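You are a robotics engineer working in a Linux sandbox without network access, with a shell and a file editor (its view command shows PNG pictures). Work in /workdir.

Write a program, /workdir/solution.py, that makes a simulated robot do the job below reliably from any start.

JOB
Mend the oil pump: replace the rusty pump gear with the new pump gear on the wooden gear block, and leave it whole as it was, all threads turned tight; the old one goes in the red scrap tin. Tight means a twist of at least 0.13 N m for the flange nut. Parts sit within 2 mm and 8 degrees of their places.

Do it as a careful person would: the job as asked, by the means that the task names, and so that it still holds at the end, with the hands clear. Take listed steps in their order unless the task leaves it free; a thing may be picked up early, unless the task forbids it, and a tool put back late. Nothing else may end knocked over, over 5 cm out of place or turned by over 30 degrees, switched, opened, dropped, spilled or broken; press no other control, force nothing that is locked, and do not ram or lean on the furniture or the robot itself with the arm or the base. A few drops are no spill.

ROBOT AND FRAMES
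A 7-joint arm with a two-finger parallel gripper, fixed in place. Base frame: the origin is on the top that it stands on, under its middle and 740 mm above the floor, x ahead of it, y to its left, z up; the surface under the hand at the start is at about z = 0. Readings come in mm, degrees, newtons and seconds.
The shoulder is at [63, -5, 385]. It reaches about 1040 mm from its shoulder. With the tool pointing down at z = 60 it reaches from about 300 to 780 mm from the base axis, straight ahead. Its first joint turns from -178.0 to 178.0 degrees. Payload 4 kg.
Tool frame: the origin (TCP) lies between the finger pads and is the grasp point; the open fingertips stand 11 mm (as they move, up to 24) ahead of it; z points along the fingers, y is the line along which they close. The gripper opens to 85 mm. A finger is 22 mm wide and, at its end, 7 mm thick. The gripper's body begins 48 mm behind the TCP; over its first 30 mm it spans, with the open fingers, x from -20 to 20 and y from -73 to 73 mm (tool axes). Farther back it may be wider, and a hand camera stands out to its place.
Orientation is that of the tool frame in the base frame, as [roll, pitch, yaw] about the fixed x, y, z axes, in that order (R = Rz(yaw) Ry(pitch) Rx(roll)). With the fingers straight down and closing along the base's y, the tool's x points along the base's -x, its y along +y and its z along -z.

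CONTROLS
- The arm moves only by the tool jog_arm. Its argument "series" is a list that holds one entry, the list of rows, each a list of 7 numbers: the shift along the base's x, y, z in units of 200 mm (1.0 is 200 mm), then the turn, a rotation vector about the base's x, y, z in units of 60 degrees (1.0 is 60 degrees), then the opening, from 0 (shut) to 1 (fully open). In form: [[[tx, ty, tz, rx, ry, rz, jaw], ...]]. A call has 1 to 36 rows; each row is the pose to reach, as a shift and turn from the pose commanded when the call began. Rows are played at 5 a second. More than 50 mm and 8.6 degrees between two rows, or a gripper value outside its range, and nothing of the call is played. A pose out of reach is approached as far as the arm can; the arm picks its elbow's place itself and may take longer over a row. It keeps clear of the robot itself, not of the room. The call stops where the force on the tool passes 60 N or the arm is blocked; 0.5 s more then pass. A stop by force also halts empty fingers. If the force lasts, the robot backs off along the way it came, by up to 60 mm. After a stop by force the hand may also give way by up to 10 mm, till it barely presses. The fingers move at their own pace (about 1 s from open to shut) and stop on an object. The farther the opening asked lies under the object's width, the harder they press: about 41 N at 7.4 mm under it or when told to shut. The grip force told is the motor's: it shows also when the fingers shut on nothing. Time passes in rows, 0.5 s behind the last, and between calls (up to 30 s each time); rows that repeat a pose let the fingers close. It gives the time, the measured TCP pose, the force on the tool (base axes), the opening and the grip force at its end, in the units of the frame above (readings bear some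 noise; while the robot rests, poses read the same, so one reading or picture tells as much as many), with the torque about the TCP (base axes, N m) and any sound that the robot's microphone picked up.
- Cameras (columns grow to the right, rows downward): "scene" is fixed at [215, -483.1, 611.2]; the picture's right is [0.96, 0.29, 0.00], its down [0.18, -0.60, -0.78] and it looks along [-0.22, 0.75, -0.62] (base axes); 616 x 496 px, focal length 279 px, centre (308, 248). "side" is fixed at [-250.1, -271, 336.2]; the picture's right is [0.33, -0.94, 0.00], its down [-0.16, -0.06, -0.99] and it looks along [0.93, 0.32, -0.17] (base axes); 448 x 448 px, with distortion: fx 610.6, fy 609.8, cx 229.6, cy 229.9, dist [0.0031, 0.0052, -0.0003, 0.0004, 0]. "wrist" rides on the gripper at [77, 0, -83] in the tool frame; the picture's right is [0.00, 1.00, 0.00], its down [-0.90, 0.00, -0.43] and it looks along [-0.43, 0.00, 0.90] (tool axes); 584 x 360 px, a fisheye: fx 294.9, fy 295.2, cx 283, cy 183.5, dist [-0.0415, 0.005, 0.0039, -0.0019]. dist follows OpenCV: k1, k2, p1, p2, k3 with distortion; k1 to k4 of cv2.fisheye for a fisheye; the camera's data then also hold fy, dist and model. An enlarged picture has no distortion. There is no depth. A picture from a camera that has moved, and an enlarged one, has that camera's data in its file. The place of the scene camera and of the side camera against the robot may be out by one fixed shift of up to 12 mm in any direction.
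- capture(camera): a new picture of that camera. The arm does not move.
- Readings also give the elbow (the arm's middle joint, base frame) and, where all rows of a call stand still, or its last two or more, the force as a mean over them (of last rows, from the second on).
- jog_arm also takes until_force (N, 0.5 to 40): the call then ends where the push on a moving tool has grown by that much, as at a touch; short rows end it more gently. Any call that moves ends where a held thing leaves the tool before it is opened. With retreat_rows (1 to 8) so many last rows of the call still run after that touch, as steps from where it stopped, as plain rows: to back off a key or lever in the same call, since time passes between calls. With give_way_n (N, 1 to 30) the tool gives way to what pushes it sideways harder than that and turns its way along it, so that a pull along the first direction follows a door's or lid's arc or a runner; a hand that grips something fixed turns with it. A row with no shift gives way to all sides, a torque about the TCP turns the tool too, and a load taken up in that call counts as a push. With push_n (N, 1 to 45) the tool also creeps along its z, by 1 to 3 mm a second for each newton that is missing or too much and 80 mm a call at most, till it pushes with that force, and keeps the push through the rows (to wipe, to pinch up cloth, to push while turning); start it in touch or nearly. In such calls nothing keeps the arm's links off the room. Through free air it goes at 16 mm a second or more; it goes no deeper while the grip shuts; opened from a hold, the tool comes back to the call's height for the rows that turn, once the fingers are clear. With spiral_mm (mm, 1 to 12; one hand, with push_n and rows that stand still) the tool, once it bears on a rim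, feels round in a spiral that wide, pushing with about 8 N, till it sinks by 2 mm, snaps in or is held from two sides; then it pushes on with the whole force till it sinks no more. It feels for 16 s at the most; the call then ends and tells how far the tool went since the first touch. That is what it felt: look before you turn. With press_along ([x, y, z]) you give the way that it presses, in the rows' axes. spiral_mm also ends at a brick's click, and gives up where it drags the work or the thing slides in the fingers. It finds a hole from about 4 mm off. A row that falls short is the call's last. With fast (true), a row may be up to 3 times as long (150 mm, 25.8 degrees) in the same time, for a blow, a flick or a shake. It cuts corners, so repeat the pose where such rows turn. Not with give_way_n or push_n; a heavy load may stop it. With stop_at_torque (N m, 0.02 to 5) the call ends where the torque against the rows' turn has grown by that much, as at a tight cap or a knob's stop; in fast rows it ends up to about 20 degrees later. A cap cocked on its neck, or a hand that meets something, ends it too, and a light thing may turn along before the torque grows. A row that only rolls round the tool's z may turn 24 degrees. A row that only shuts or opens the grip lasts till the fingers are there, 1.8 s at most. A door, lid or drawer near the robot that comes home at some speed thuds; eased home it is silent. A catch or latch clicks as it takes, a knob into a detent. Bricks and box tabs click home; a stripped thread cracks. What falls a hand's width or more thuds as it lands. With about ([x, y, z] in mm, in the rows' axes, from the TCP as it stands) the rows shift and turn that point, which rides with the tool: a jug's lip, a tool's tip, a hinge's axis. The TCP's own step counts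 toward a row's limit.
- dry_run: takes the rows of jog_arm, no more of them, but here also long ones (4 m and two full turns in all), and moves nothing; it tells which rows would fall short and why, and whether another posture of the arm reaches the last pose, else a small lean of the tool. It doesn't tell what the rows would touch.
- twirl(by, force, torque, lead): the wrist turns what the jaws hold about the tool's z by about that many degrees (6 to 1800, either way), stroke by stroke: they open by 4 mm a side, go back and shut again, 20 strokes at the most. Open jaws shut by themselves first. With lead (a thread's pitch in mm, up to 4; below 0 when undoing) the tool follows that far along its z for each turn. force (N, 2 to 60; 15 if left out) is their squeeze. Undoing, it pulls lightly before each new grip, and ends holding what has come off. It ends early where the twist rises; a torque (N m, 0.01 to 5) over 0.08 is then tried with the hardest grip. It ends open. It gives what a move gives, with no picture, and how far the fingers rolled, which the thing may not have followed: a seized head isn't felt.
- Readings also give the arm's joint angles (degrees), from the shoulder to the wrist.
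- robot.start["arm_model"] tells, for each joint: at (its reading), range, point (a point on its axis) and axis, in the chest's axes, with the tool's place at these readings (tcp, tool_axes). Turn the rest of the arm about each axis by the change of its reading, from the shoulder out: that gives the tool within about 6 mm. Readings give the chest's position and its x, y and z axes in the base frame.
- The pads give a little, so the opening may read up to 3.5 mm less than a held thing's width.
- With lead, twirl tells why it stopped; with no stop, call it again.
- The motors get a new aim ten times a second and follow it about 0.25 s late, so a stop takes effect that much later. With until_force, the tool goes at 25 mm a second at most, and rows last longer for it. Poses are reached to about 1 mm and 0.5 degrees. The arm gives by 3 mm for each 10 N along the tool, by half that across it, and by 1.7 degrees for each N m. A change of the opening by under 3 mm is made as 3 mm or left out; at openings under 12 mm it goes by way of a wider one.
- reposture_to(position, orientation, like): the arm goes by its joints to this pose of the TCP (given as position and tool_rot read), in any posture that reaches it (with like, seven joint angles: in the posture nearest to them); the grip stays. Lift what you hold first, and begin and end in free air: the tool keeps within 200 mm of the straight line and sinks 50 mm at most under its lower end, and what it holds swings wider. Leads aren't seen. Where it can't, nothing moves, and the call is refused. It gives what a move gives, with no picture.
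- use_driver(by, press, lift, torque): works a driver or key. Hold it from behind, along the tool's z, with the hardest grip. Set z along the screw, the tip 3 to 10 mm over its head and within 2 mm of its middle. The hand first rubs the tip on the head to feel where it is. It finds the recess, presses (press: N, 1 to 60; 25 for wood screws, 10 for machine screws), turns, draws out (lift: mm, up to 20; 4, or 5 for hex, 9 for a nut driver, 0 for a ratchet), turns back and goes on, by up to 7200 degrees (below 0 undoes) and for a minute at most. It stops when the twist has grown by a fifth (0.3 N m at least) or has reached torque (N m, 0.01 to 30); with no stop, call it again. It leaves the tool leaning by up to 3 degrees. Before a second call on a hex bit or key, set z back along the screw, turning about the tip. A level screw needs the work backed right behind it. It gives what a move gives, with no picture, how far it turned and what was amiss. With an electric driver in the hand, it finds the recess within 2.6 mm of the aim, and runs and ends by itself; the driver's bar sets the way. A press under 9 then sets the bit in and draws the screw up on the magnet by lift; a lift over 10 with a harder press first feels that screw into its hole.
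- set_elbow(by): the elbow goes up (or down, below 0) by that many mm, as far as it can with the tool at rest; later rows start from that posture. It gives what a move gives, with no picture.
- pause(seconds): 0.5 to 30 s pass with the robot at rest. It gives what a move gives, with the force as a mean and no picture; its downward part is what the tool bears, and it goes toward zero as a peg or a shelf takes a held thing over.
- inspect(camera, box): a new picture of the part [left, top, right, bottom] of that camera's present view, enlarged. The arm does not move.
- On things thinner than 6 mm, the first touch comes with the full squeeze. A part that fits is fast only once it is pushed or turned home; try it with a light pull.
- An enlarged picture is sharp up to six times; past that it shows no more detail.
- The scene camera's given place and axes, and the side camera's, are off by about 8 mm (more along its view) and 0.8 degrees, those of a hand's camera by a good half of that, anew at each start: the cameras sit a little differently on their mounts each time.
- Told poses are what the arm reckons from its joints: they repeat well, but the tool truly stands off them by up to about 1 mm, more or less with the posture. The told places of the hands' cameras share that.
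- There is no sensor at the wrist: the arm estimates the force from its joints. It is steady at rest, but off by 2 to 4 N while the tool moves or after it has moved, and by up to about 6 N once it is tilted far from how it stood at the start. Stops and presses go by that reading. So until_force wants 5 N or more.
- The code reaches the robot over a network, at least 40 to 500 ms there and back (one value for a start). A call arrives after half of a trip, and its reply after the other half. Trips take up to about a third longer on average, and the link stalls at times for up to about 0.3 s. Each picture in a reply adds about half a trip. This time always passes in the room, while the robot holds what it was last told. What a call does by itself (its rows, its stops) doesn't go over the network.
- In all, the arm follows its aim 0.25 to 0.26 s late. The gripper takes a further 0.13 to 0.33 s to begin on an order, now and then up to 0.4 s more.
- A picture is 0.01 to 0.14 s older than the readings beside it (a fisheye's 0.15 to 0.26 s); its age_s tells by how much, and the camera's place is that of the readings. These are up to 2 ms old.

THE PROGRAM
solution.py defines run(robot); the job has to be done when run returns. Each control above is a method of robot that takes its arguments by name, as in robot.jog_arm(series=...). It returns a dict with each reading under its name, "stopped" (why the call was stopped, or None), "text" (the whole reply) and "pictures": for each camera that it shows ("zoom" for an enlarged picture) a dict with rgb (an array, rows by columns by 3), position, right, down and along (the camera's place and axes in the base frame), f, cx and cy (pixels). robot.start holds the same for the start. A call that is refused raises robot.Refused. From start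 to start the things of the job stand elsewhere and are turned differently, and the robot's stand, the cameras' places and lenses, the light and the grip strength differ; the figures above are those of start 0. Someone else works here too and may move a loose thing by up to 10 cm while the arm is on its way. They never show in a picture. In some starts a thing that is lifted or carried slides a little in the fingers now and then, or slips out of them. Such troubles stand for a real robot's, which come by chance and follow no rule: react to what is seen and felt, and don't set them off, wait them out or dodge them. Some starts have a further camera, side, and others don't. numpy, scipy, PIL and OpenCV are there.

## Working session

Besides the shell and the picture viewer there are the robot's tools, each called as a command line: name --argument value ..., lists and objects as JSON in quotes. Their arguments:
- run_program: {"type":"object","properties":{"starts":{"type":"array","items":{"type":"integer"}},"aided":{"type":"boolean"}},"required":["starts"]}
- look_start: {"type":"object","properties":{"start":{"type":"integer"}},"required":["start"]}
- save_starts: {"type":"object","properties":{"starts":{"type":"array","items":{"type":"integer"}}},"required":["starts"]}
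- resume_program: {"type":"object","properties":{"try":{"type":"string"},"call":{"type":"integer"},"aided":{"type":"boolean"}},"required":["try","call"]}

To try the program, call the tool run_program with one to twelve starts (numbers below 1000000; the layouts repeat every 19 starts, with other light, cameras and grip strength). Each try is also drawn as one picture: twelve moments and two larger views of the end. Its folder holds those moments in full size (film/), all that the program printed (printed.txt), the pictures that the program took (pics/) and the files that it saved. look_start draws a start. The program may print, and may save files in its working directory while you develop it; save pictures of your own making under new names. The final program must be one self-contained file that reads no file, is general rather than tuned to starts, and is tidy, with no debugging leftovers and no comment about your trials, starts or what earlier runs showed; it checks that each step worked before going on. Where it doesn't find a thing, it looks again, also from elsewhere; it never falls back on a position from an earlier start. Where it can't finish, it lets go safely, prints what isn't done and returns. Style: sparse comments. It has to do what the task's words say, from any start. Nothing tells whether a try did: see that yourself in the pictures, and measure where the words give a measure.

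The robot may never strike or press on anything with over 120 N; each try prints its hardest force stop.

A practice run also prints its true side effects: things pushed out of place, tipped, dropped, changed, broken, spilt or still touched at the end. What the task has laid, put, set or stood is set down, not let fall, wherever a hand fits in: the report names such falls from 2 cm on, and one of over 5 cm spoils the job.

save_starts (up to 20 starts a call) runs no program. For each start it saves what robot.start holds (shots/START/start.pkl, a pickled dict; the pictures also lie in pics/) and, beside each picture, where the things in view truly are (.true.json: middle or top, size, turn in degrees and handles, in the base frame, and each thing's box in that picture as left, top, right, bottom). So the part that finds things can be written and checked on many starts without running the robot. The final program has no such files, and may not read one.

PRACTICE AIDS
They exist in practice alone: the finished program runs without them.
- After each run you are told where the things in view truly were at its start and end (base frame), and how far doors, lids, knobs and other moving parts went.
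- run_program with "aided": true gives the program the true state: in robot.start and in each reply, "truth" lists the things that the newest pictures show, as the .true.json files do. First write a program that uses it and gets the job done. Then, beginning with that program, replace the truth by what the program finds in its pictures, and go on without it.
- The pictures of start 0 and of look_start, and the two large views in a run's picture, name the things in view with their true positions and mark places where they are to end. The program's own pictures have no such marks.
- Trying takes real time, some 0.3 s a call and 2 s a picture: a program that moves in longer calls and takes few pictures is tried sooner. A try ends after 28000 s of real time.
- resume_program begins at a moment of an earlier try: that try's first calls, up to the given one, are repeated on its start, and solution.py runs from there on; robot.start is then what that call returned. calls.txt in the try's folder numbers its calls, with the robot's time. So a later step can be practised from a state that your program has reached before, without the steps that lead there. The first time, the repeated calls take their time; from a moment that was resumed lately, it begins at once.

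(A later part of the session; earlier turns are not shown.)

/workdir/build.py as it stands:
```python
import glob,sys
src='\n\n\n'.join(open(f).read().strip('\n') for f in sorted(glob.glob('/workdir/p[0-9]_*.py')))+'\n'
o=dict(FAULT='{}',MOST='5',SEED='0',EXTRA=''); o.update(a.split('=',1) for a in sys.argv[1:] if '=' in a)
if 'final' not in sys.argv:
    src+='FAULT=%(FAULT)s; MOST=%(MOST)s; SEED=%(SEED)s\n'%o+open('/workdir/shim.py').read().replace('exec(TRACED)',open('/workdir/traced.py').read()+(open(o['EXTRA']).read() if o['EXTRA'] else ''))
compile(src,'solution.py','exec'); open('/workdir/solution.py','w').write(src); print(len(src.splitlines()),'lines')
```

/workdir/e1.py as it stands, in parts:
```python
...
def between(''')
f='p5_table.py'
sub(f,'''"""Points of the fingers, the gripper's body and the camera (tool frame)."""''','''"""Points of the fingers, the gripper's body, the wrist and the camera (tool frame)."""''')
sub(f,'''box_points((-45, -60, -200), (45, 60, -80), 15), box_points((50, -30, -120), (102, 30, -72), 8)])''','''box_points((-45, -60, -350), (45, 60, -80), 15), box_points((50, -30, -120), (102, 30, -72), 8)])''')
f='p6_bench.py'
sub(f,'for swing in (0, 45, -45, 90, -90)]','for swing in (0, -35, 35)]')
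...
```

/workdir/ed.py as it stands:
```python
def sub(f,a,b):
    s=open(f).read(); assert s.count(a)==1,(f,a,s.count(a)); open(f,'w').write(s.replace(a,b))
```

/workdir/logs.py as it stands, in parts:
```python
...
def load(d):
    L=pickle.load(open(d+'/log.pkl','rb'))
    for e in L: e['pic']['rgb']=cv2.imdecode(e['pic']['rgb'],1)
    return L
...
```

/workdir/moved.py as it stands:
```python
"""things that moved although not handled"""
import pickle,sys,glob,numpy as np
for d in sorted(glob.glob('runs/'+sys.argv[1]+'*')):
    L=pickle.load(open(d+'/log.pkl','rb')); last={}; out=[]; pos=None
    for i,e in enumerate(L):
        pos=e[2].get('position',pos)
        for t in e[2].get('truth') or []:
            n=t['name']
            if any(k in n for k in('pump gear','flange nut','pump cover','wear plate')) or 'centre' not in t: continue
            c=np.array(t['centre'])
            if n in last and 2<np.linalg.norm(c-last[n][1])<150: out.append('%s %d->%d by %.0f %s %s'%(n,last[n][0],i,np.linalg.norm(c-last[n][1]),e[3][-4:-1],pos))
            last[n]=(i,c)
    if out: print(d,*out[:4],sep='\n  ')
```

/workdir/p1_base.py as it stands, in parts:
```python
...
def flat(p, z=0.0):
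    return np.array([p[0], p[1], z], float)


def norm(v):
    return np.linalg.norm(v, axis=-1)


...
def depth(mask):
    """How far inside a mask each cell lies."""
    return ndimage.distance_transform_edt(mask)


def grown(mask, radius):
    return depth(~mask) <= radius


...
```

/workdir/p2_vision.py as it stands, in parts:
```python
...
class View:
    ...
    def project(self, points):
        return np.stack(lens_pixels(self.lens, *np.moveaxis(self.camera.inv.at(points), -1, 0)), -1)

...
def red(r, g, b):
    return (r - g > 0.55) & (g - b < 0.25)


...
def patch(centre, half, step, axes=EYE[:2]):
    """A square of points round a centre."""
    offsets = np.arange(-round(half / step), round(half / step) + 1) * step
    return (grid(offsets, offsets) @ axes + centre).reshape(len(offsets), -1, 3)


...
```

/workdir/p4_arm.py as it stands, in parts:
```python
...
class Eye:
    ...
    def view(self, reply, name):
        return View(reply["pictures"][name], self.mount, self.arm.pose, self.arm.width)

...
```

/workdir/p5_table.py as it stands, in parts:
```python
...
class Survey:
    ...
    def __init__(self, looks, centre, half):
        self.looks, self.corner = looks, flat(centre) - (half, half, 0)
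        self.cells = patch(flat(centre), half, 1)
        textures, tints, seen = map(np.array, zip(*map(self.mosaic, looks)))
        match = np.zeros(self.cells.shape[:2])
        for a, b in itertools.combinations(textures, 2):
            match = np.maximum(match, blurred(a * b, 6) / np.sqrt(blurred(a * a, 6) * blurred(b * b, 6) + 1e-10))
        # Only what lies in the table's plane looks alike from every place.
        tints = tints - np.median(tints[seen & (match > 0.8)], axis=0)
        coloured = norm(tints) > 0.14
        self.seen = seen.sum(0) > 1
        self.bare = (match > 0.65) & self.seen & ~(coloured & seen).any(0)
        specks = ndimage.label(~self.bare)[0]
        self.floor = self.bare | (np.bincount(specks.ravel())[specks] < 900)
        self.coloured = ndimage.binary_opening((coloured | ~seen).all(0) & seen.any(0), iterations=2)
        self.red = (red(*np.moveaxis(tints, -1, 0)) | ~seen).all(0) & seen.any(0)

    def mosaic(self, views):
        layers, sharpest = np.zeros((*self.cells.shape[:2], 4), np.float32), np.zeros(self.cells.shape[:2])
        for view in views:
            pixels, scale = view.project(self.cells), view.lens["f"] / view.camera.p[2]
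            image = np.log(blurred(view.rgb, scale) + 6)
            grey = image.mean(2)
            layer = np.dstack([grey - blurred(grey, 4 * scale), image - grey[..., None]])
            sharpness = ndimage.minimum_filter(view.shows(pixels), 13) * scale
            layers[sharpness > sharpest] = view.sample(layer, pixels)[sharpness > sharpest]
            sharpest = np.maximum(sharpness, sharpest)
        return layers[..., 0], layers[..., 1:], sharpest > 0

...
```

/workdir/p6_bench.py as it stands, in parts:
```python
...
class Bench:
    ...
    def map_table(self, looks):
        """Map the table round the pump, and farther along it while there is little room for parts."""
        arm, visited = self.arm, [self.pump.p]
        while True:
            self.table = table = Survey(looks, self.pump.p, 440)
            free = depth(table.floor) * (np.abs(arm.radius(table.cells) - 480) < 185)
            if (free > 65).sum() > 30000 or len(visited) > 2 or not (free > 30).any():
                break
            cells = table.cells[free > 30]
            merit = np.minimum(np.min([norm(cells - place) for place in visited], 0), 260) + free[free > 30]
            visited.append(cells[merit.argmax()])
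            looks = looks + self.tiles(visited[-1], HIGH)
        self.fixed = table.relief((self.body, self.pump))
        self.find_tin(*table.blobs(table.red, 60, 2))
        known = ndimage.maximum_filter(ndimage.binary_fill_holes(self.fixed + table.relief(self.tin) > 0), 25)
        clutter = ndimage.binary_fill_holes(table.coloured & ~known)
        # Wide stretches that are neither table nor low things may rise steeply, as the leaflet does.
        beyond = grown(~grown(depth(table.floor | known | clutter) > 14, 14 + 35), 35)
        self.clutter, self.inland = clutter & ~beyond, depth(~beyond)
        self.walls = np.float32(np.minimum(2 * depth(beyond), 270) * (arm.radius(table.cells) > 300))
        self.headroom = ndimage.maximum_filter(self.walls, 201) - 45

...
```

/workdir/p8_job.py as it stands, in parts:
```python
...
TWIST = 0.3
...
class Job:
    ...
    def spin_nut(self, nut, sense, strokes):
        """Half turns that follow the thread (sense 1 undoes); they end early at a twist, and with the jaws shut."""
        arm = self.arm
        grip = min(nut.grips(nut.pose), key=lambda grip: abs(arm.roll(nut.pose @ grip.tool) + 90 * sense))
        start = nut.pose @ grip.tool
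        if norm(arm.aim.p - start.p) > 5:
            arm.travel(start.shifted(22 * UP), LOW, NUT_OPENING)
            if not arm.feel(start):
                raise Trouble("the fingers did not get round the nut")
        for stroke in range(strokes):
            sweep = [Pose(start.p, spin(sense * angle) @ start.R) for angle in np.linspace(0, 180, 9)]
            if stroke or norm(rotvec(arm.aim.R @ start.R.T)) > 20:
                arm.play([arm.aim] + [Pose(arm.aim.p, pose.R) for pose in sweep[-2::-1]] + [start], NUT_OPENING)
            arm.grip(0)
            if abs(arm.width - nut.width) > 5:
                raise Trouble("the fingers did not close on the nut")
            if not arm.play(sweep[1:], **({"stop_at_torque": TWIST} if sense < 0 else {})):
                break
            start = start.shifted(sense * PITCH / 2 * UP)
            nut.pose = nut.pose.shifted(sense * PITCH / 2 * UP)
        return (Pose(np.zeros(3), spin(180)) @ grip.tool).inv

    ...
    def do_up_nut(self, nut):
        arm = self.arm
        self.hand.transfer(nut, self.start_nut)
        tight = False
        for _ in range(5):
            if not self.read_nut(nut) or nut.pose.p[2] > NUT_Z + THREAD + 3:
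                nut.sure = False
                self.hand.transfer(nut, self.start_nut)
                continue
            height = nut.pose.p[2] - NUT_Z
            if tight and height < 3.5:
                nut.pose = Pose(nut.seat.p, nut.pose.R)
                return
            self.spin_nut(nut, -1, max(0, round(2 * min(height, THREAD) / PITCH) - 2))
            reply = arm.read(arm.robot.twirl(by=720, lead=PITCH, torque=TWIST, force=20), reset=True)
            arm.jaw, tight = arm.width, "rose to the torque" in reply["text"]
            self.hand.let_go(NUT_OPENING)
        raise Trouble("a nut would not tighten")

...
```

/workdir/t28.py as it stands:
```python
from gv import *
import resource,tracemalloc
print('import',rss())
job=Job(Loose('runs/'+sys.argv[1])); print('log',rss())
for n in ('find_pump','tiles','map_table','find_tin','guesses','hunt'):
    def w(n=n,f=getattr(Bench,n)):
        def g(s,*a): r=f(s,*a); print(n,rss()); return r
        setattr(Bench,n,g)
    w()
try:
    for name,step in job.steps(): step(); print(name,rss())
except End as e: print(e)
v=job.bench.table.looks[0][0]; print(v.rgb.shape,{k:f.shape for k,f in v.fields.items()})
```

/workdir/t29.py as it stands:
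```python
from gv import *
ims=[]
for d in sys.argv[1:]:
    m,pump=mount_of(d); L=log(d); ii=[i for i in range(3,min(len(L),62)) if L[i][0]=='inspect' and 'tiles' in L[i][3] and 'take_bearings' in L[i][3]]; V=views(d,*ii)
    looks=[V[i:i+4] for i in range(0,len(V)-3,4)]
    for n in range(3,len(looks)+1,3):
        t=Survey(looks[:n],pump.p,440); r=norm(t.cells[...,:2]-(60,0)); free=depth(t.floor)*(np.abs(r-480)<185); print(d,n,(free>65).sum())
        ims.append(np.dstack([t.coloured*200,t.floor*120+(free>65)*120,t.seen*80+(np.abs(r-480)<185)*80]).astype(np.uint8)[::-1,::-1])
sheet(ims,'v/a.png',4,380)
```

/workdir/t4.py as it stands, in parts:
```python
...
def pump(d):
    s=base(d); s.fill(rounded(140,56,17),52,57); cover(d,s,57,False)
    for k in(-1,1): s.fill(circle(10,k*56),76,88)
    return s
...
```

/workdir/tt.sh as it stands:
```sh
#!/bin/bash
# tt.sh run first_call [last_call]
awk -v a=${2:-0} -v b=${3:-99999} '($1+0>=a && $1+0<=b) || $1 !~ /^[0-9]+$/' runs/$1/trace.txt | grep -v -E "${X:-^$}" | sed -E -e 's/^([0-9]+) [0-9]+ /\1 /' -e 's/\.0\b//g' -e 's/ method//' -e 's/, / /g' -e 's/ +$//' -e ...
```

View /workdir/v/a.png

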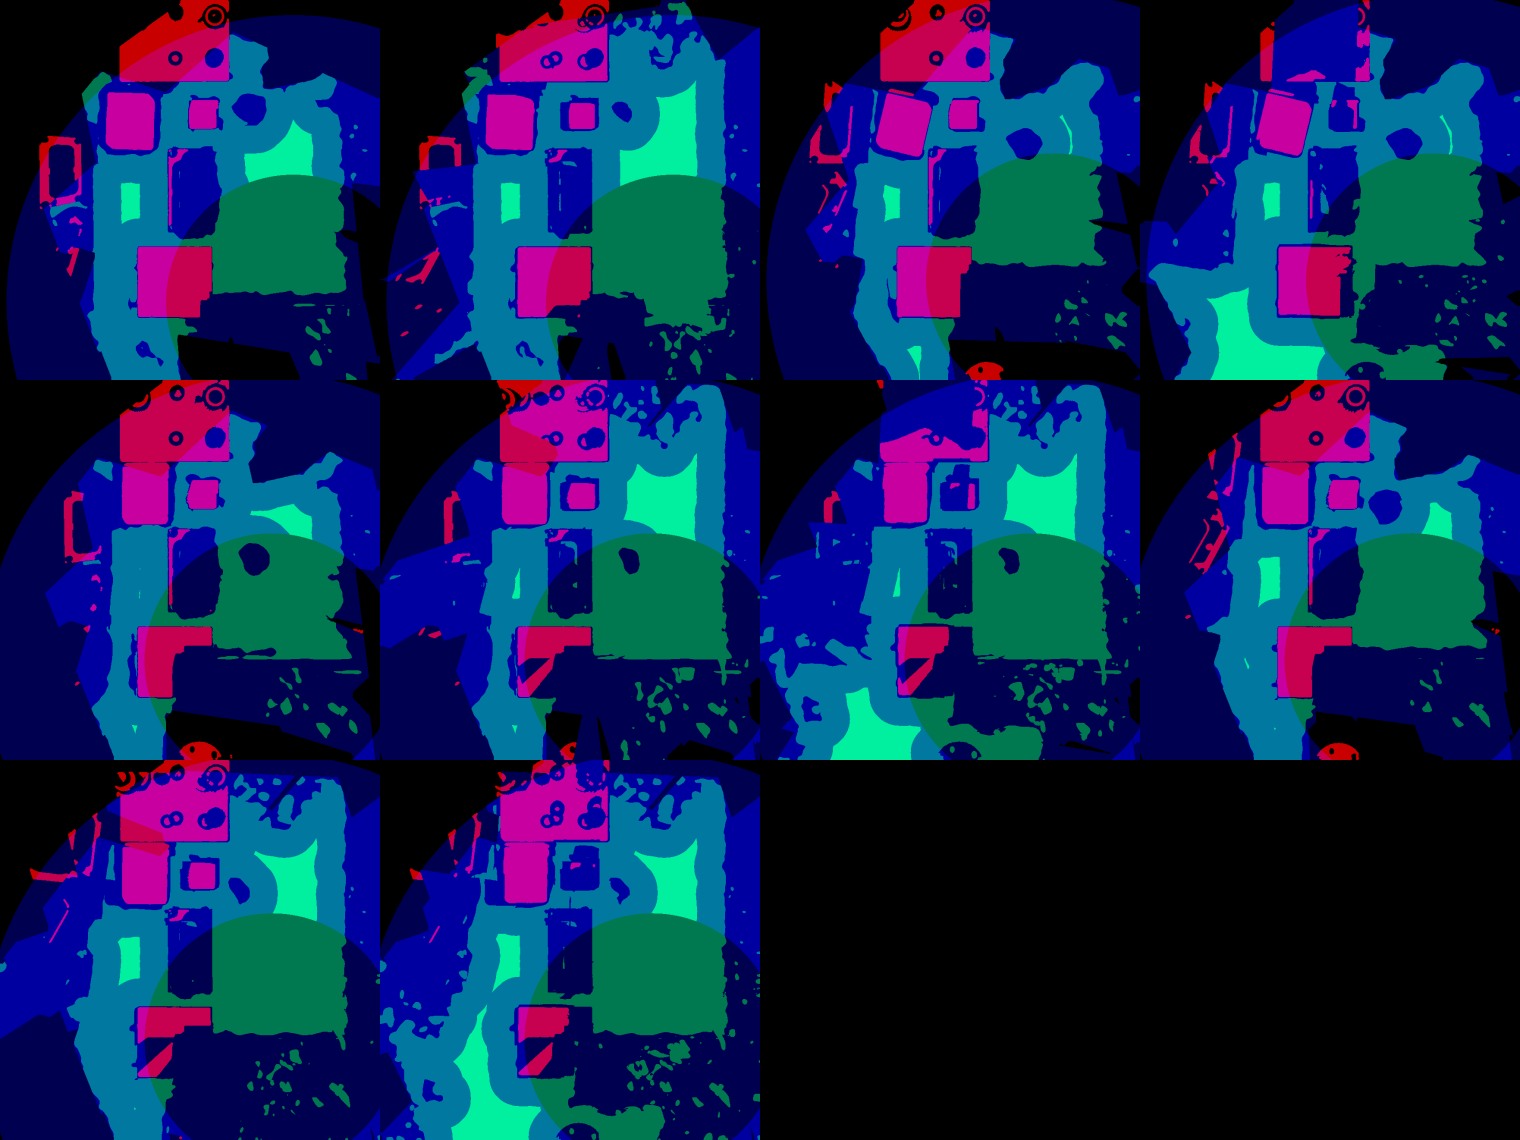

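```bash
cd /workdir; python - <<'EOF'
from ed import sub
sub('p5_table.py','''        self.coloured = ndimage.binary_opening((coloured | ~seen).all(0) & seen.any(0), iterations=2)
        self.red = (red(*np.moveaxis(tints, -1, 0)) | ~seen).all(0) & seen.any(0)
''','''        self.coloured = ndimage.binary_opening((coloured & seen).sum(0) > 0.6 * seen.sum(0), iterations=2)
        self.red = (red(*np.moveaxis(tints, -1, 0)) & seen).sum(0) > 0.6 * seen.sum(0)

    @cached_property
    def inland(self):
        """How far each cell lies within the table's outline, outside of which there may be a drop or a wall."""
        outline, core = np.zeros(self.floor.shape, np.uint8), np.uint8(depth(self.floor) > 20)
        if core.any():
            cv2.fillConvexPoly(outline, cv2.convexHull(cv2.findNonZero(core)), 1)
        return depth(np.pad(grown(outline > 0, 20), 1))[1:-1, 1:-1]
''')
sub('p5_table.py','self.cells = patch(flat(centre), half, 1)','self.cells = np.float32(patch(flat(centre), half, 1))')
sub('p5_table.py','''        tints = tints - np.median(tints[seen & (match > 0.8)], axis=0)
        coloured = norm(tints) > 0.14
''','''        tints -= np.median(tints[seen & (match > 0.8)][::50], axis=0)
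        coloured = np.array([norm(tint) > 0.14 for tint in tints])
''')
sub('p5_table.py','''            pixels, scale = view.project(self.cells), view.lens["f"] / view.camera.p[2]
''','''            pixels = np.vstack([np.float32(view.project(strip)) for strip in np.array_split(self.cells, 16)])
            scale = view.lens["f"] / view.camera.p[2]
''')
sub('p6_bench.py','''            if (free > 65).sum() > 30000 or len(visited) > 2 or not (free > 30).any():
                break
            cells = table.cells[free > 30]
            merit = np.minimum(np.min([norm(cells - place) for place in visited], 0), 260) + free[free > 30]
            visited.append(cells[merit.argmax()])
''','''            away = np.min([norm(table.cells - place) for place in visited], 0)
            merit = (np.minimum(away, 260) + free) * (free > 30) * (away > 100) * (table.inland > 125)
            if (free > 65).sum() > 30000 or len(visited) > 2 or not merit.any():
                break
            visited.append(flat(table.cells.reshape(-1, 3)[merit.argmax()]))
''')
sub('p6_bench.py','self.clutter, self.inland = clutter & ~beyond, depth(~beyond)','self.clutter, self.inland = clutter & ~beyond, np.minimum(depth(~beyond), table.inland)')
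sub('t29.py','print(d,n,(free>65).sum())','away=norm(t.cells-pump.p); me=(np.minimum(away,260)+free)*(free>30)*(away>100)*(t.inland>125); print(d,n,(free>65).sum(),t.cells.reshape(-1,3)[me.argmax()],me.max())')
sub('t29.py','t.seen*80+','(t.inland>125)*150+')
EOF
python t29.py 022_start50 020_start17 020_start18 022_start53 022_start47;  ./tt.sh 022_start46 195 240
```

```text
022_start50 3 16536 [381.5    8.67   0.  ] 355.24461436867927
022_start50 6 27497 [411.5    2.67   0.  ] 374.90332514339104
020_start17 3 4193 [443.18   9.62   0.  ] 312.39274758971897
020_start17 6 32723 [-44.82 461.62   0.  ] 361.41498903022176
020_start18 3 5782 [395.01 -35.49   0.  ] 346.83347219704194
020_start18 6 22830 [421.01 -35.49   0.  ] 390.034610777285
020_start18 9 41427 [421.01 -35.49   0.  ] 390.034610777285
022_start53 3 8310 [ 16.01 492.49   0.  ] 306.2627599127998
022_start53 6 49760 [  7.01 415.49   0.  ] 374.51085691864586
022_start47 3 22126 [654.2   -8.16   0.  ] 348.67204128113997
022_start47 6 40470 [ 360.2  -555.16    0.  ] 400.00357138301865
195  confirm True P(320.3 239.4 54.8 y0.1 l0) true(320 240 55 y0 l0) 0.64
202  ! touch  [461 -30.3 20.9] w56.0
204  set_down P(460.6 -30.9 2.5 y29.9 l0) -> True
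206 read_gears P(338.6 239 42 y18.1 l0) 0.45 0.92 P(302.6 239.1 42 y0 l0) 0.57 0.02 0.45 0.57
206 transfer rusty gear
207  choose_grip T(338.6 239 79.3 y18 l0) True w13 o28
209  confirm True P(338.1 239.5 42 y18 l0) true(338 240 42 y18 l0) 0.43
213  FAULT row 11 of 14 T(463.6 358.1 165.3 y19 l0)
213  lose rusty gear
215  hunt rusty gear [463.7 358.7 33]
217  see_tin True P(463.6 376.1 0 y168 l0)
221  examine P(463.7 358.7 33 y18.6 l0) False P(463.7 358.7 33 y18.6 l0) true(481 399 26 y-6 l128) 0.19
236  tiles [463.7 358.7 33] 220.00
236  guesses 5 60 0.20 P(491.2 333.7 39.6 y-59.5 l70) 0.09 P(406.6 351.8 45 y-72.8 l55) 0.00 P(304.3 191.5 35.9 y-53.6 l53) 0.20
236  guesses 17 60 0.41 P(481.7 398 26.2 y85.9 l53) 0.19 P(482.9 391.9 40.4 y179.7 l94) 0.16 P(376.7 287.8 24.3 y-75.7 l57) 0.41
```

```bash
cd /workdir; timeout 550 python t28.py 022_start53; for s in 53 51 40 52 54 39 47; do echo "== $s"; X='check_hold|touch|read_|see_tin|set_down|transfer|confirm True|_nut|calib|insert|choose_grip.*True|tiles|find_pump' W=150 ./tt.sh 022_start$s | tail -n +3; done | head -120
```

```text
import (80, 80)
log (163, 163)
find_pump (227, 227)
tiles (227, 227)
tiles (347, 380)
find_tin (375, 521)
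map_table (401, 521)
guesses (402, 521)
finding the pump (402, 521)
taking off the first nut (412, 521)
taking off the second nut (413, 521)
taking off the cover (416, 521)
taking off the wear plate (422, 521)
(178, 'inspect')
== 53
177  FAULT row 12 of 14 T(323 362.5 165.3 y55 l0)
177  lose rusty gear
179  hunt rusty gear [322.8 363.2 33]
204  examine P(322.8 363.2 33 y-16.5 l0) True P(322.1 366 31.9 y-22.1 l1) true(322 366 32 y-94 l0) 0.53
217  hunt new gear [121.7 362.7 25.3]
221  examine P(121.7 362.7 25.3 y10.4 l54) True P(121.9 363.2 22 y13.4 l53) true(122 363 22 y-128 l127) 0.47
222  choose_grip T(151.5 355.7 48.1 y166 l45) False w12 o27
227  right new gear
235  hunt new gear [130 509.5 28]
239  examine P(130 509.5 28 y-172.8 l0) True P(129.8 509.8 27.8 y-173.4 l0) true(129 510 28 y43 l180) 0.49
269 examine P(240 529.5 54.5 y89.7 l0) True P(240.5 529.3 54.3 y89.7 l0) true(240 529 55 y-90 l0) 0.76
289 examine P(240 529.5 57 y89.7 l0) True P(240.5 529.1 56.7 y89.9 l1) true(240 529 69 y-90 l0) 0.77
335  ! twirl the twist at the wrist rose to the torque asked for  [239.9 585.7 102.4] w26.1 [('fingers rolled' 355) ('strokes' 5)]
346  FAULT row 6 of 14 T(119.1 449.3 115.7 y60 l0)
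346  lose flange nut
348  hunt flange nut [119.4 448.6 0.1]
352  examine P(119.4 448.6 0.1 y30 l0) True P(115.1 441.7 0.3 y34.6 l1) true(115 442 6 y96 l0) 0.57
395  ! twirl the twist at the wrist rose to the torque asked for  [239.4 473.2 102.2] w26.1 [('fingers rolled' 555) ('strokes' 6)]
== 51
91  FAULT row 1 of 8 T(210.5 680.9 128.2 y-179 l0)
91  lose flange nut
93  hunt flange nut [183.4 675.3 0]
97  examine P(183.4 675.3 0 y30.4 l0) False P(183.4 675.3 0 y30.4 l0) true(240 686 91 y95 l0) true(240 574 82 y-90 l0) 0.21
101  examine P(239.1 685.7 91 y89.7 l0) True P(238.8 686.1 86 y94.9 l2) true(240 686 91 y95 l0) 0.61
201  hunt new gear [131.7 505.9 27]
205  examine P(131.7 505.9 27 y7.7 l1) True P(131.9 505.5 29.1 y8.6 l0) true(133 506 28 y117 l0) 0.49
212  ! the held thing left the tool  [148.8 525.6 166] w0.0
212  lose new gear
214  hunt new gear [148.9 525.8 28]
218  examine P(148.9 525.8 28 y13.6 l0) False P(148.9 525.8 28 y13.6 l0) true(122 513 22 y56 l53) 0.11
233  guesses 5 60 0.33 P(120.7 512.7 22 y153.4 l54) 0.18 P(2.9 617.3 26.2 y-150.5 l53) 0.14 P(251.5 465 26.7 y73.1 l84) 0.33
237  examine P(120.7 512.7 22 y153.4 l54) True P(120.9 512.7 22.3 y32.8 l53) true(122 513 22 y56 l53) 0.42
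250  choose_grip T(106.4 535.6 51 y123 l30) False w12 o27
255  right new gear
261  hunt new gear [68.8 299.7 28]
265  examine P(68.8 299.7 28 y53.3 l0) True P(69.4 299.7 28.5 y53.7 l0) true(70 300 28 y90 l0) 0.51
272  FAULT row 4 of 21 T(69 299.4 128 y90 l0)
272  lose new gear
274  hunt new gear [69.3 299.3 28]
278  examine P(69.3 299.3 28 y54 l0) False P(69.3 299.3 28 y54 l0) true(117 327 22 y141 l127) 0.07
293  guesses 5 60 0.34 P(116.7 326.4 22.2 y-123.4 l54) 0.17 P(245.2 447.3 37 y35.5 l50) 0.14 P(101.1 213.3 206.8 y-38.9 l54) 0.34
297  examine P(116.7 326.4 22.2 y-123.4 l54) True P(116.4 326.6 22 y-125.7 l53) true(117 327 22 y141 l127) 0.49
298  choose_grip T(95.6 315.9 54.5 y28 l15) False w12 o27
303  right new gear
309  hunt new gear [68.8 299.7 28]
313  examine P(68.8 299.7 28 y-172.9 l0) True P(68.5 298.8 28.6 y-171.4 l0) true(69 299 28 y117 l180) 0.51
343 examine P(238.8 629.7 54.5 y89.7 l0) True P(239 629.8 54.8 y89.7 l1) true(239 630 55 y-90 l0) 0.72
359 examine P(238.8 629.7 57 y89.7 l0) True P(239 630.1 57.2 y89.7 l1) true(240 630 69 y-90 l0) 0.72
405  ! twirl the twist at the wrist rose to the torque asked for  [239 685.9 103.5] w26.3 [('fingers rolled' 361) ('strokes' 5)]
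430  ! the torque grew by the amount asked  [238.9 574 111.7] w16.8
431  ! twirl None  [239.2 574.1 108] w26.3 [('fingers rolled' 720) ('strokes' 5)]
442  ! the torque grew by the amount asked  [239.2 574.3 108.4] w16.8
443  ! twirl None  [239 573.8 104.1] w26.3 [('fingers rolled' 720) ('strokes' 5)]
450  ! twirl the twist at the wrist rose to the torque asked for  [238.9 574.2 105.1] w26.9 [('fingers rolled' 214) ('strokes' 3)]
== 40
91  FAULT row 7 of 8 T(585 405.8 88.2 y135 l0)
91  lose flange nut
93  hunt flange nut [585 406.2 0]
97  examine P(585 406.2 0 y45.3 l0) True P(584.4 407.8 -0.4 y39.1 l2) true(585 408 6 y40 l0) 0.64
154  FAULT row 7 of 8 T(505 325.8 88.2 y135 l0)
154  lose flange nut
156  hunt flange nut [504.9 325.9 0]
160  examine P(504.9 325.9 0 y44.9 l0) True P(506.4 326.6 -0.4 y44.3 l1) true(507 327 6 y45 l0) 0.62
211  hunt new gear [428.4 300.9 27.3]
215  examine P(428.4 300.9 27.3 y21.3 l1) True P(428.1 301.4 27.8 y21.6 l1) true(428 302 28 y-159 l0) 0.49
245 examine P(615 275.8 54.5 y44.9 l0) True P(615.3 275.9 54.6 y45.2 l1) true(615 276 55 y-135 l0) 0.78
261 examine P(615 275.8 57 y44.9 l0) True P(615.7 275.6 57 y44.9 l1) true(616 276 69 y-135 l0) 0.80
307  ! twirl the twist at the wrist rose to the torque asked for  [655.2 315.1 104.7] w26.4 [('fingers rolled' 360) ('strokes' 6)]
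314  confirm False P(505 325.8 0 y46.4 l0) true(574 362 6 y51 l0) 0.02
314  hunt flange nut [505 325.8 0]
318  examine P(505 325.8 0 y46.4 l0) False P(505 325.8 0 y46.4 l0) true(574 362 6 y51 l0) true(655 315 82 y15 l0) 0.03
333  guesses 5 72 0.65 P(574 362.1 -0.7 y50 l2) 0.19 P(483.7 108.7 33.8 y-10.7 l92) 0.14 P(296.3 345 10.6 y-161.3 l98) 0.65
337  examine P(574 362.1 -0.7 y50 l2) True P(573.7 361.7 0.6 y50.4 l3) true(574 362 6 y51 l0) 0.65
383  ! twirl the twist at the wrist rose to the torque asked for  [576 235.9 104.9] w26.4 [('fingers rolled' 364) ('strokes' 6)]
== 52
78  ! the held thing left the tool  [689.4 -120.4 39.7] w0.0
78  lose flange nut
80  hunt flange nut [689.4 -120.4 0]
84  examine P(689.4 -120.4 0 y0.5 l0) True P(689.4 -120.8 0.5 y-0.2 l2) true(689 -120 6 y0 l0) 0.63
153  FAULT row 12 of 13 T(619.7 -49.8 83.8 y-0 l0)
153  lose pump cover
155  hunt pump cover [619.6 -49.8 0.3]
159  examine P(619.6 -49.8 0.3 y-0 l0) True P(618.8 -68.5 -0.1 y0.6 l1) true(619 -69 11 y-179 l0) 0.77
198  hunt new gear [634.2 -332.9 28.5]
202  examine P(634.2 -332.9 28.5 y36 l3) True P(635.1 -332.3 27.5 y36.9 l0) true(635 -333 28 y73 l0) 0.53
232 examine P(629.7 -239.8 54.5 y-0.1 l0) True P(629.4 -239.9 54.5 y0.1 l1) true(630 -240 55 y-180 l0) 0.74
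248 examine P(629.7 -239.8 57 y-0.1 l0) True P(630.1 -240.2 56.7 y-0.1 l1) true(630 -240 69 y180 l0) 0.77
294  ! twirl the twist at the wrist rose to the torque asked for  [686.3 -240.2 104.7] w26.0 [('fingers rolled' 370) ('strokes' 5)]
344  ! twirl the twist at the wrist rose to the torque asked for  [574 -240.1 104.2] w26.0 [('fingers rolled' 365) ('strokes' 5)]
== 54
106  ! None thud [584.8 405.5 108.6] w33.3
106  FAULT row 4 of 8 T(584.9 405.2 128.2 y136 l0)
106  lose flange nut
108  hunt flange nut [584.8 405.5 0]
112  examine P(584.8 405.5 0 y46.2 l0) True P(594.7 392 0.3 y-14.1 l2) true(595 393 6 y46 l0) 0.68
212  hunt new gear [512.7 378.8 27.2]
216  examine P(512.7 378.8 27.2 y25.8 l0) True P(513.3 379.1 29 y-10.8 l1) true(513 380 28 y-155 l0) 0.43
223  ! None thud [581.9 294 165.3] w29.1
223  FAULT row 9 of 15 T(560.9 324 165.4 y44 l0)
223  lose new gear
225  hunt new gear [582 294.2 38]
229  examine P(582 294.2 38 y-9.6 l0) False P(582 294.2 38 y-9.6 l0) true(628 288 42 y-135 l0) true(566 408 22 y131 l127) 0.19
233  examine P(602.1 262.5 57 y27 l0) False P(582 294.2 38 y-9.6 l0) true(628 288 42 y-135 l0) true(566 408 22 y131 l127) 0.22
248  guesses 5 60 0.42 P(565.7 407 22.5 y-135.1 l53) 0.27 P(449.8 147.9 34.6 y-99 l49) 0.27 P(530.7 69.6 68.5 y-118.9 l49) 0.42
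252  examine P(565.7 407 22.5 y-135.1 l53) True P(565.7 407.3 22 y-133.7 l53) true(566 408 22 y131 l127) 0.44
282 examine P(614.9 275.2 54.5 y44.9 l0) True P(615 275 55.1 y44.5 l2) true(615 275 55 y-135 l0) 0.77
298 examine P(614.9 275.2 57 y44.9 l0) True P(614.8 275.5 57.1 y45 l1) true(615 276 69 y-135 l0) 0.79
301  confirm False P(584.9 405.2 0 y-12.7 l0) true(595 425 6 y90 l0) 0.03
301  hunt flange nut [584.9 405.2 0]
305  examine P(584.9 405.2 0 y-12.7 l0) True P(595 424.2 0.1 y29.7 l1) true(595 425 6 y90 l0) 0.71
351  ! twirl the twist at the wrist rose to the torque asked for  [655.5 314.4 104.9] w25.9 [('fingers rolled' 376) ('strokes' 4)]
401  ! twirl the twist at the wrist rose to the torque asked for  [575.9 235.5 103.7] w25.9 [('fingers rolled' 364) ('strokes' 5)]
== 39
181  FAULT row 3 of 14 T(239.3 612 128.4 y72 l0)
181  lose rusty gear
183  hunt rusty gear [239.4 612.1 73]
187  examine P(239.4 612.1 73 y0.1 l0) True P(238.8 611.9 42.1 y-2.2 l1) true(239 612 42 y-74 l0) 0.53
210  ! None thud [349.6 470.3 165.8] w29.2
210  FAULT row 10 of 14 T(350.3 500.1 165.3 y68 l0)Traceback (most recent call last):
  File "/workdir/t28.py", line 14, in <module>
    v=job.bench.table.looks[0][0]; print(v.rgb.shape,{k:f.shape for k,f in v.fields.items()})
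                                                                           ^^^^^^^^
AttributeError: 'View' object has no attribute 'fields'. Did you mean: 'field'?
```

```bash
cd /workdir; ./tt.sh 022_start51 407 455; python - <<'EOF'
import pickle,numpy as np
L=pickle.load(open('runs/022_start51/log.pkl','rb'))
for i in list(range(372,382))+list(range(424,432))+list(range(436,444)):
    n,kw,r,st=L[i]
    if 'position' in r: print(i,n,st[-2:],r['position'],r['tool_rot'],r['width'],r['wrist_force'],r['torque'],(r['stopped'] or '')[:60])
EOF
```

```text
409  read_nut True P(239.1 685.7 76.5 y10.4 l0) true(240 686 82 y69 l0) 0.61
409 do_up_nut flange nut
409  transfer flange nut
410  choose_grip T(128.8 589.7 28.2 y61 l0) True w17 o32
412  confirm True P(128.2 590 -0 y31.6 l0) true(130 590 6 y91 l0) 0.68
415  insert P(238.5 573.7 85 y20.9 l0) 12 3
417  check_hold [-1.1 -0.4 28.8] lean 0.40 yaw 30.32 0.70 0.68 0.68
423  read_nut True P(238.5 573.7 84.9 y22.5 l0) true(240 574 91 y81 l0) 0.71
430  ! the torque grew by the amount asked  [238.9 574 111.7] w16.8
431  ! twirl None  [239.2 574.1 108] w26.3 [('fingers rolled' 720) ('strokes' 5)]
435  read_nut True P(238.5 573.7 81 y8.1 l0) true(240 574 87 y-171 l0) 0.66
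442  ! the torque grew by the amount asked  [239.2 574.3 108.4] w16.8
443  ! twirl None  [239 573.8 104.1] w26.3 [('fingers rolled' 720) ('strokes' 5)]
447  read_nut True P(238.5 573.7 77.7 y46.9 l0) true(240 574 83 y-72 l0) 0.56
450  ! twirl the twist at the wrist rose to the torque asked for  [238.9 574.2 105.1] w26.9 [('fingers rolled' 214) ('strokes' 3)]
454  read_nut True P(238.5 573.7 76.5 y1.9 l0) true(240 574 82 y63 l0) 0.59
372 jog_arm ['fly', 'play'] [238.2, 686.0, 134.8] [179.9, 0.2, 58.5] 78.1 [0.8, -1.0, -0.9] [0.34, 0.09, -0.08] 
374 jog_arm ['fly', 'play'] [238.5, 685.7, 135.9] [179.9, 0.1, 179.3] 30.0 [1.8, -1.9, 0.3] [0.31, 0.37, 0.02] 
375 jog_arm ['feel', 'play'] [239.3, 685.8, 113.4] [-180.0, 0.0, 179.7] 30.0 [1.5, -1.2, 0.9] [0.34, 0.41, 0.09] 
376 jog_arm ['grip', 'play'] [239.4, 685.9, 114.0] [-180.0, 0.1, 179.7] 16.8 [1.4, -1.5, 1.0] [0.35, 0.41, 0.07] 
377 jog_arm ['spin_nut', 'play'] [239.8, 685.8, 113.4] [-179.8, 0.3, -0.4] 16.8 [0.3, -0.4, 1.2] [0.28, 0.17, 0.1] 
378 jog_arm ['spin_nut', 'play'] [239.2, 685.8, 113.0] [-179.8, -0.1, 179.4] 30.5 [1.1, -0.4, -0.5] [0.02, 0.49, -0.01] 
379 jog_arm ['grip', 'play'] [239.2, 686.0, 113.0] [-179.9, -0.1, 179.4] 16.8 [1.3, 0.7, -0.4] [0.06, 0.47, -0.07] 
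380 jog_arm ['spin_nut', 'play'] [239.6, 686.0, 112.0] [-179.8, 0.3, -0.5] 16.8 [1.3, 0.4, -2.9] [0.15, 0.11, -0.18] 
381 jog_arm ['spin_nut', 'play'] [239.4, 686.1, 112.8] [-179.9, 0.3, 179.7] 30.5 [0.6, -0.6, 0.0] [0.15, 0.21, 0.0] 
424 jog_arm ['fly', 'play'] [239.1, 573.9, 135.3] [179.8, 0.0, 172.6] 29.7 [0.6, -0.3, 0.3] [0.15, 0.11, -0.1] 
425 jog_arm ['feel', 'play'] [238.0, 573.8, 112.5] [179.9, 0.0, 172.5] 29.7 [0.3, -0.8, 1.1] [0.14, 0.29, 0.02] 
426 jog_arm ['grip', 'play'] [237.9, 574.2, 113.1] [-179.8, 0.3, 172.6] 16.8 [0.4, -0.6, 0.3] [0.3, -0.03, 0.03] 
427 jog_arm ['spin_nut', 'play'] [240.3, 573.7, 112.3] [-179.8, -0.1, -7.9] 16.8 [2.5, 1.3, -1.6] [0.18, 0.01, -0.05] 
428 jog_arm ['spin_nut', 'play'] [238.8, 574.0, 112.2] [180.0, 0.2, 172.6] 30.5 [0.9, -0.5, -0.9] [0.07, 0.26, -0.17] 
429 jog_arm ['grip', 'play'] [238.6, 574.1, 112.2] [-180.0, 0.2, 172.4] 16.8 [0.9, -0.6, -0.8] [0.02, 0.25, -0.17] 
430 jog_arm ['spin_nut', 'play'] [238.9, 574.0, 111.7] [-179.9, 0.0, 99.3] 16.8 [1.4, -0.3, -0.7] [-0.18, 0.15, -0.04] stopped in row 4: the torque grew by the amount asked; the c
431 twirl ['run', 'do_up_nut'] [239.2, 574.1, 108.0] [179.8, 0.4, -80.8] 26.3 [-0.3, -0.6, -1.5] [0.14, 0.12, -0.17] 
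436 jog_arm ['fly', 'play'] [238.7, 573.9, 131.0] [-179.9, -0.1, 158.0] 30.0 [1.1, -1.1, -0.8] [0.19, 0.18, 0.1] 
437 jog_arm ['feel', 'play'] [238.3, 573.0, 109.1] [-179.8, -0.1, 157.9] 30.0 [0.5, -0.4, 0.1] [0.2, 0.02, 0.06] 
438 jog_arm ['grip', 'play'] [238.2, 574.2, 109.4] [180.0, -0.1, 158.0] 16.8 [1.3, 1.9, -0.2] [0.17, -0.02, 0.06] 
439 jog_arm ['spin_nut', 'play'] [240.0, 573.6, 108.3] [-179.8, -0.2, -22.2] 16.8 [2.3, 1.5, -0.9] [0.0, -0.12, -0.03] 
440 jog_arm ['spin_nut', 'play'] [238.2, 573.5, 108.7] [179.7, -0.1, 158.0] 30.5 [-0.4, -1.5, -1.1] [0.26, 0.24, -0.1] 
441 jog_arm ['grip', 'play'] [238.4, 574.0, 108.8] [179.7, 0.0, 158.4] 16.8 [0.5, 0.7, -1.3] [0.17, 0.17, -0.14] 
442 jog_arm ['spin_nut', 'play'] [239.2, 574.3, 108.4] [180.0, -0.3, 78.3] 16.8 [0.6, 0.3, 0.1] [0.26, 0.02, 0.0] stopped in row 4: the torque grew by the amount asked; the c
443 twirl ['run', 'do_up_nut'] [239.0, 573.8, 104.1] [-179.5, 0.2, -102.0] 26.3 [0.0, -1.0, -1.4] [0.2, 0.06, -0.1] 
```

```bash
cd /workdir; cut -c1-260 runs/019_start5/printed.txt | head -40; grep -h "twirl" runs/02[0-2]*/trace.txt | sed -E "s/.*twirl ([a-zA-Z]+).*rolled', ([0-9]+).*/\1:\2/" | tr '\n' ' '
```

```text
[([584.0, 245.0, 84.0], 45.0)]
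0.05 the twist at the wrist rose to the torque asked for 349.0 5 None 12.6 [([584.0, 245.0, 82.0], 43.0)]
0.1 the twist at the wrist rose to the torque asked for 2.0 2 None 9.8 [([584.0, 245.0, 82.0], 40.0)]
0.13 the twist at the wrist rose to the torque asked for 2.0 2 None 5.7 [([584.0, 245.0, 82.0], 35.0)]
0.2 the twist at the wrist rose to the torque asked for 2.0 2 None 0.6 [([584.0, 245.0, 82.0], 30.0)]
0.25 the twist at the wrist rose to the torque asked for 2.0 2 None -4.2 [([584.0, 245.0, 82.0], 25.0)]
0.25 the twist at the wrist rose to the torque asked for 2.0 2 None -8.5 [([584.0, 245.0, 82.0], 21.0)]
0.35 the twist at the wrist rose to the torque asked for 1.0 2 None -11.0 [([584.0, 245.0, 82.0], 21.0)]
0.5 the twist at the wrist rose to the torque asked for 198.0 5 None 20.3 [([584.0, 245.0, 82.0], 19.0)]
0.8 it turns too hard, or the strokes slip, at about 0.57 N m 679.0 6 None -150.6 [([584.0, 245.0, 82.0], 18.0)]
the:440 None:720 the:352 the:370 the:369 the:364 the:366 the:375 the:540 None:720 the:432 None:720 the:142 the:360 the:364 the:370 the:375 the:361 None:720 None:720 the:214 the:370 the:365 the:355 the:555 the:376 the:364 
```

```bash
cd /workdir; python - <<'EOF'
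from ed import sub
sub('p8_job.py','{"stop_at_torque": TWIST}','{"stop_at_torque": TWIST + 0.1}')
sub('p8_job.py','twirl(by=720,','twirl(by=1080,')
sub('p8_job.py','''        tight = False
        for _ in range(5):''','''        tight = False
        for _ in range(6):''')
EOF
python moved.py 022 2>&1 | tail -20; python build.py 'FAULT={"Nut":0.2,"Lid":0.25,"Gear":0.2}' MOST=2 SEED=2; rm -rf runs/00* runs/01[0-5]*
```

```text
Traceback (most recent call last):
  File "/workdir/moved.py", line 4, in <module>
    L=pickle.load(open(d+'/log.pkl','rb')); last={}; out=[]; pos=None
                  ~~~~^^^^^^^^^^^^^^^^^^^
FileNotFoundError: [Errno 2] No such file or directory: 'runs/022_start46/log.pkl'
1763 lines
```

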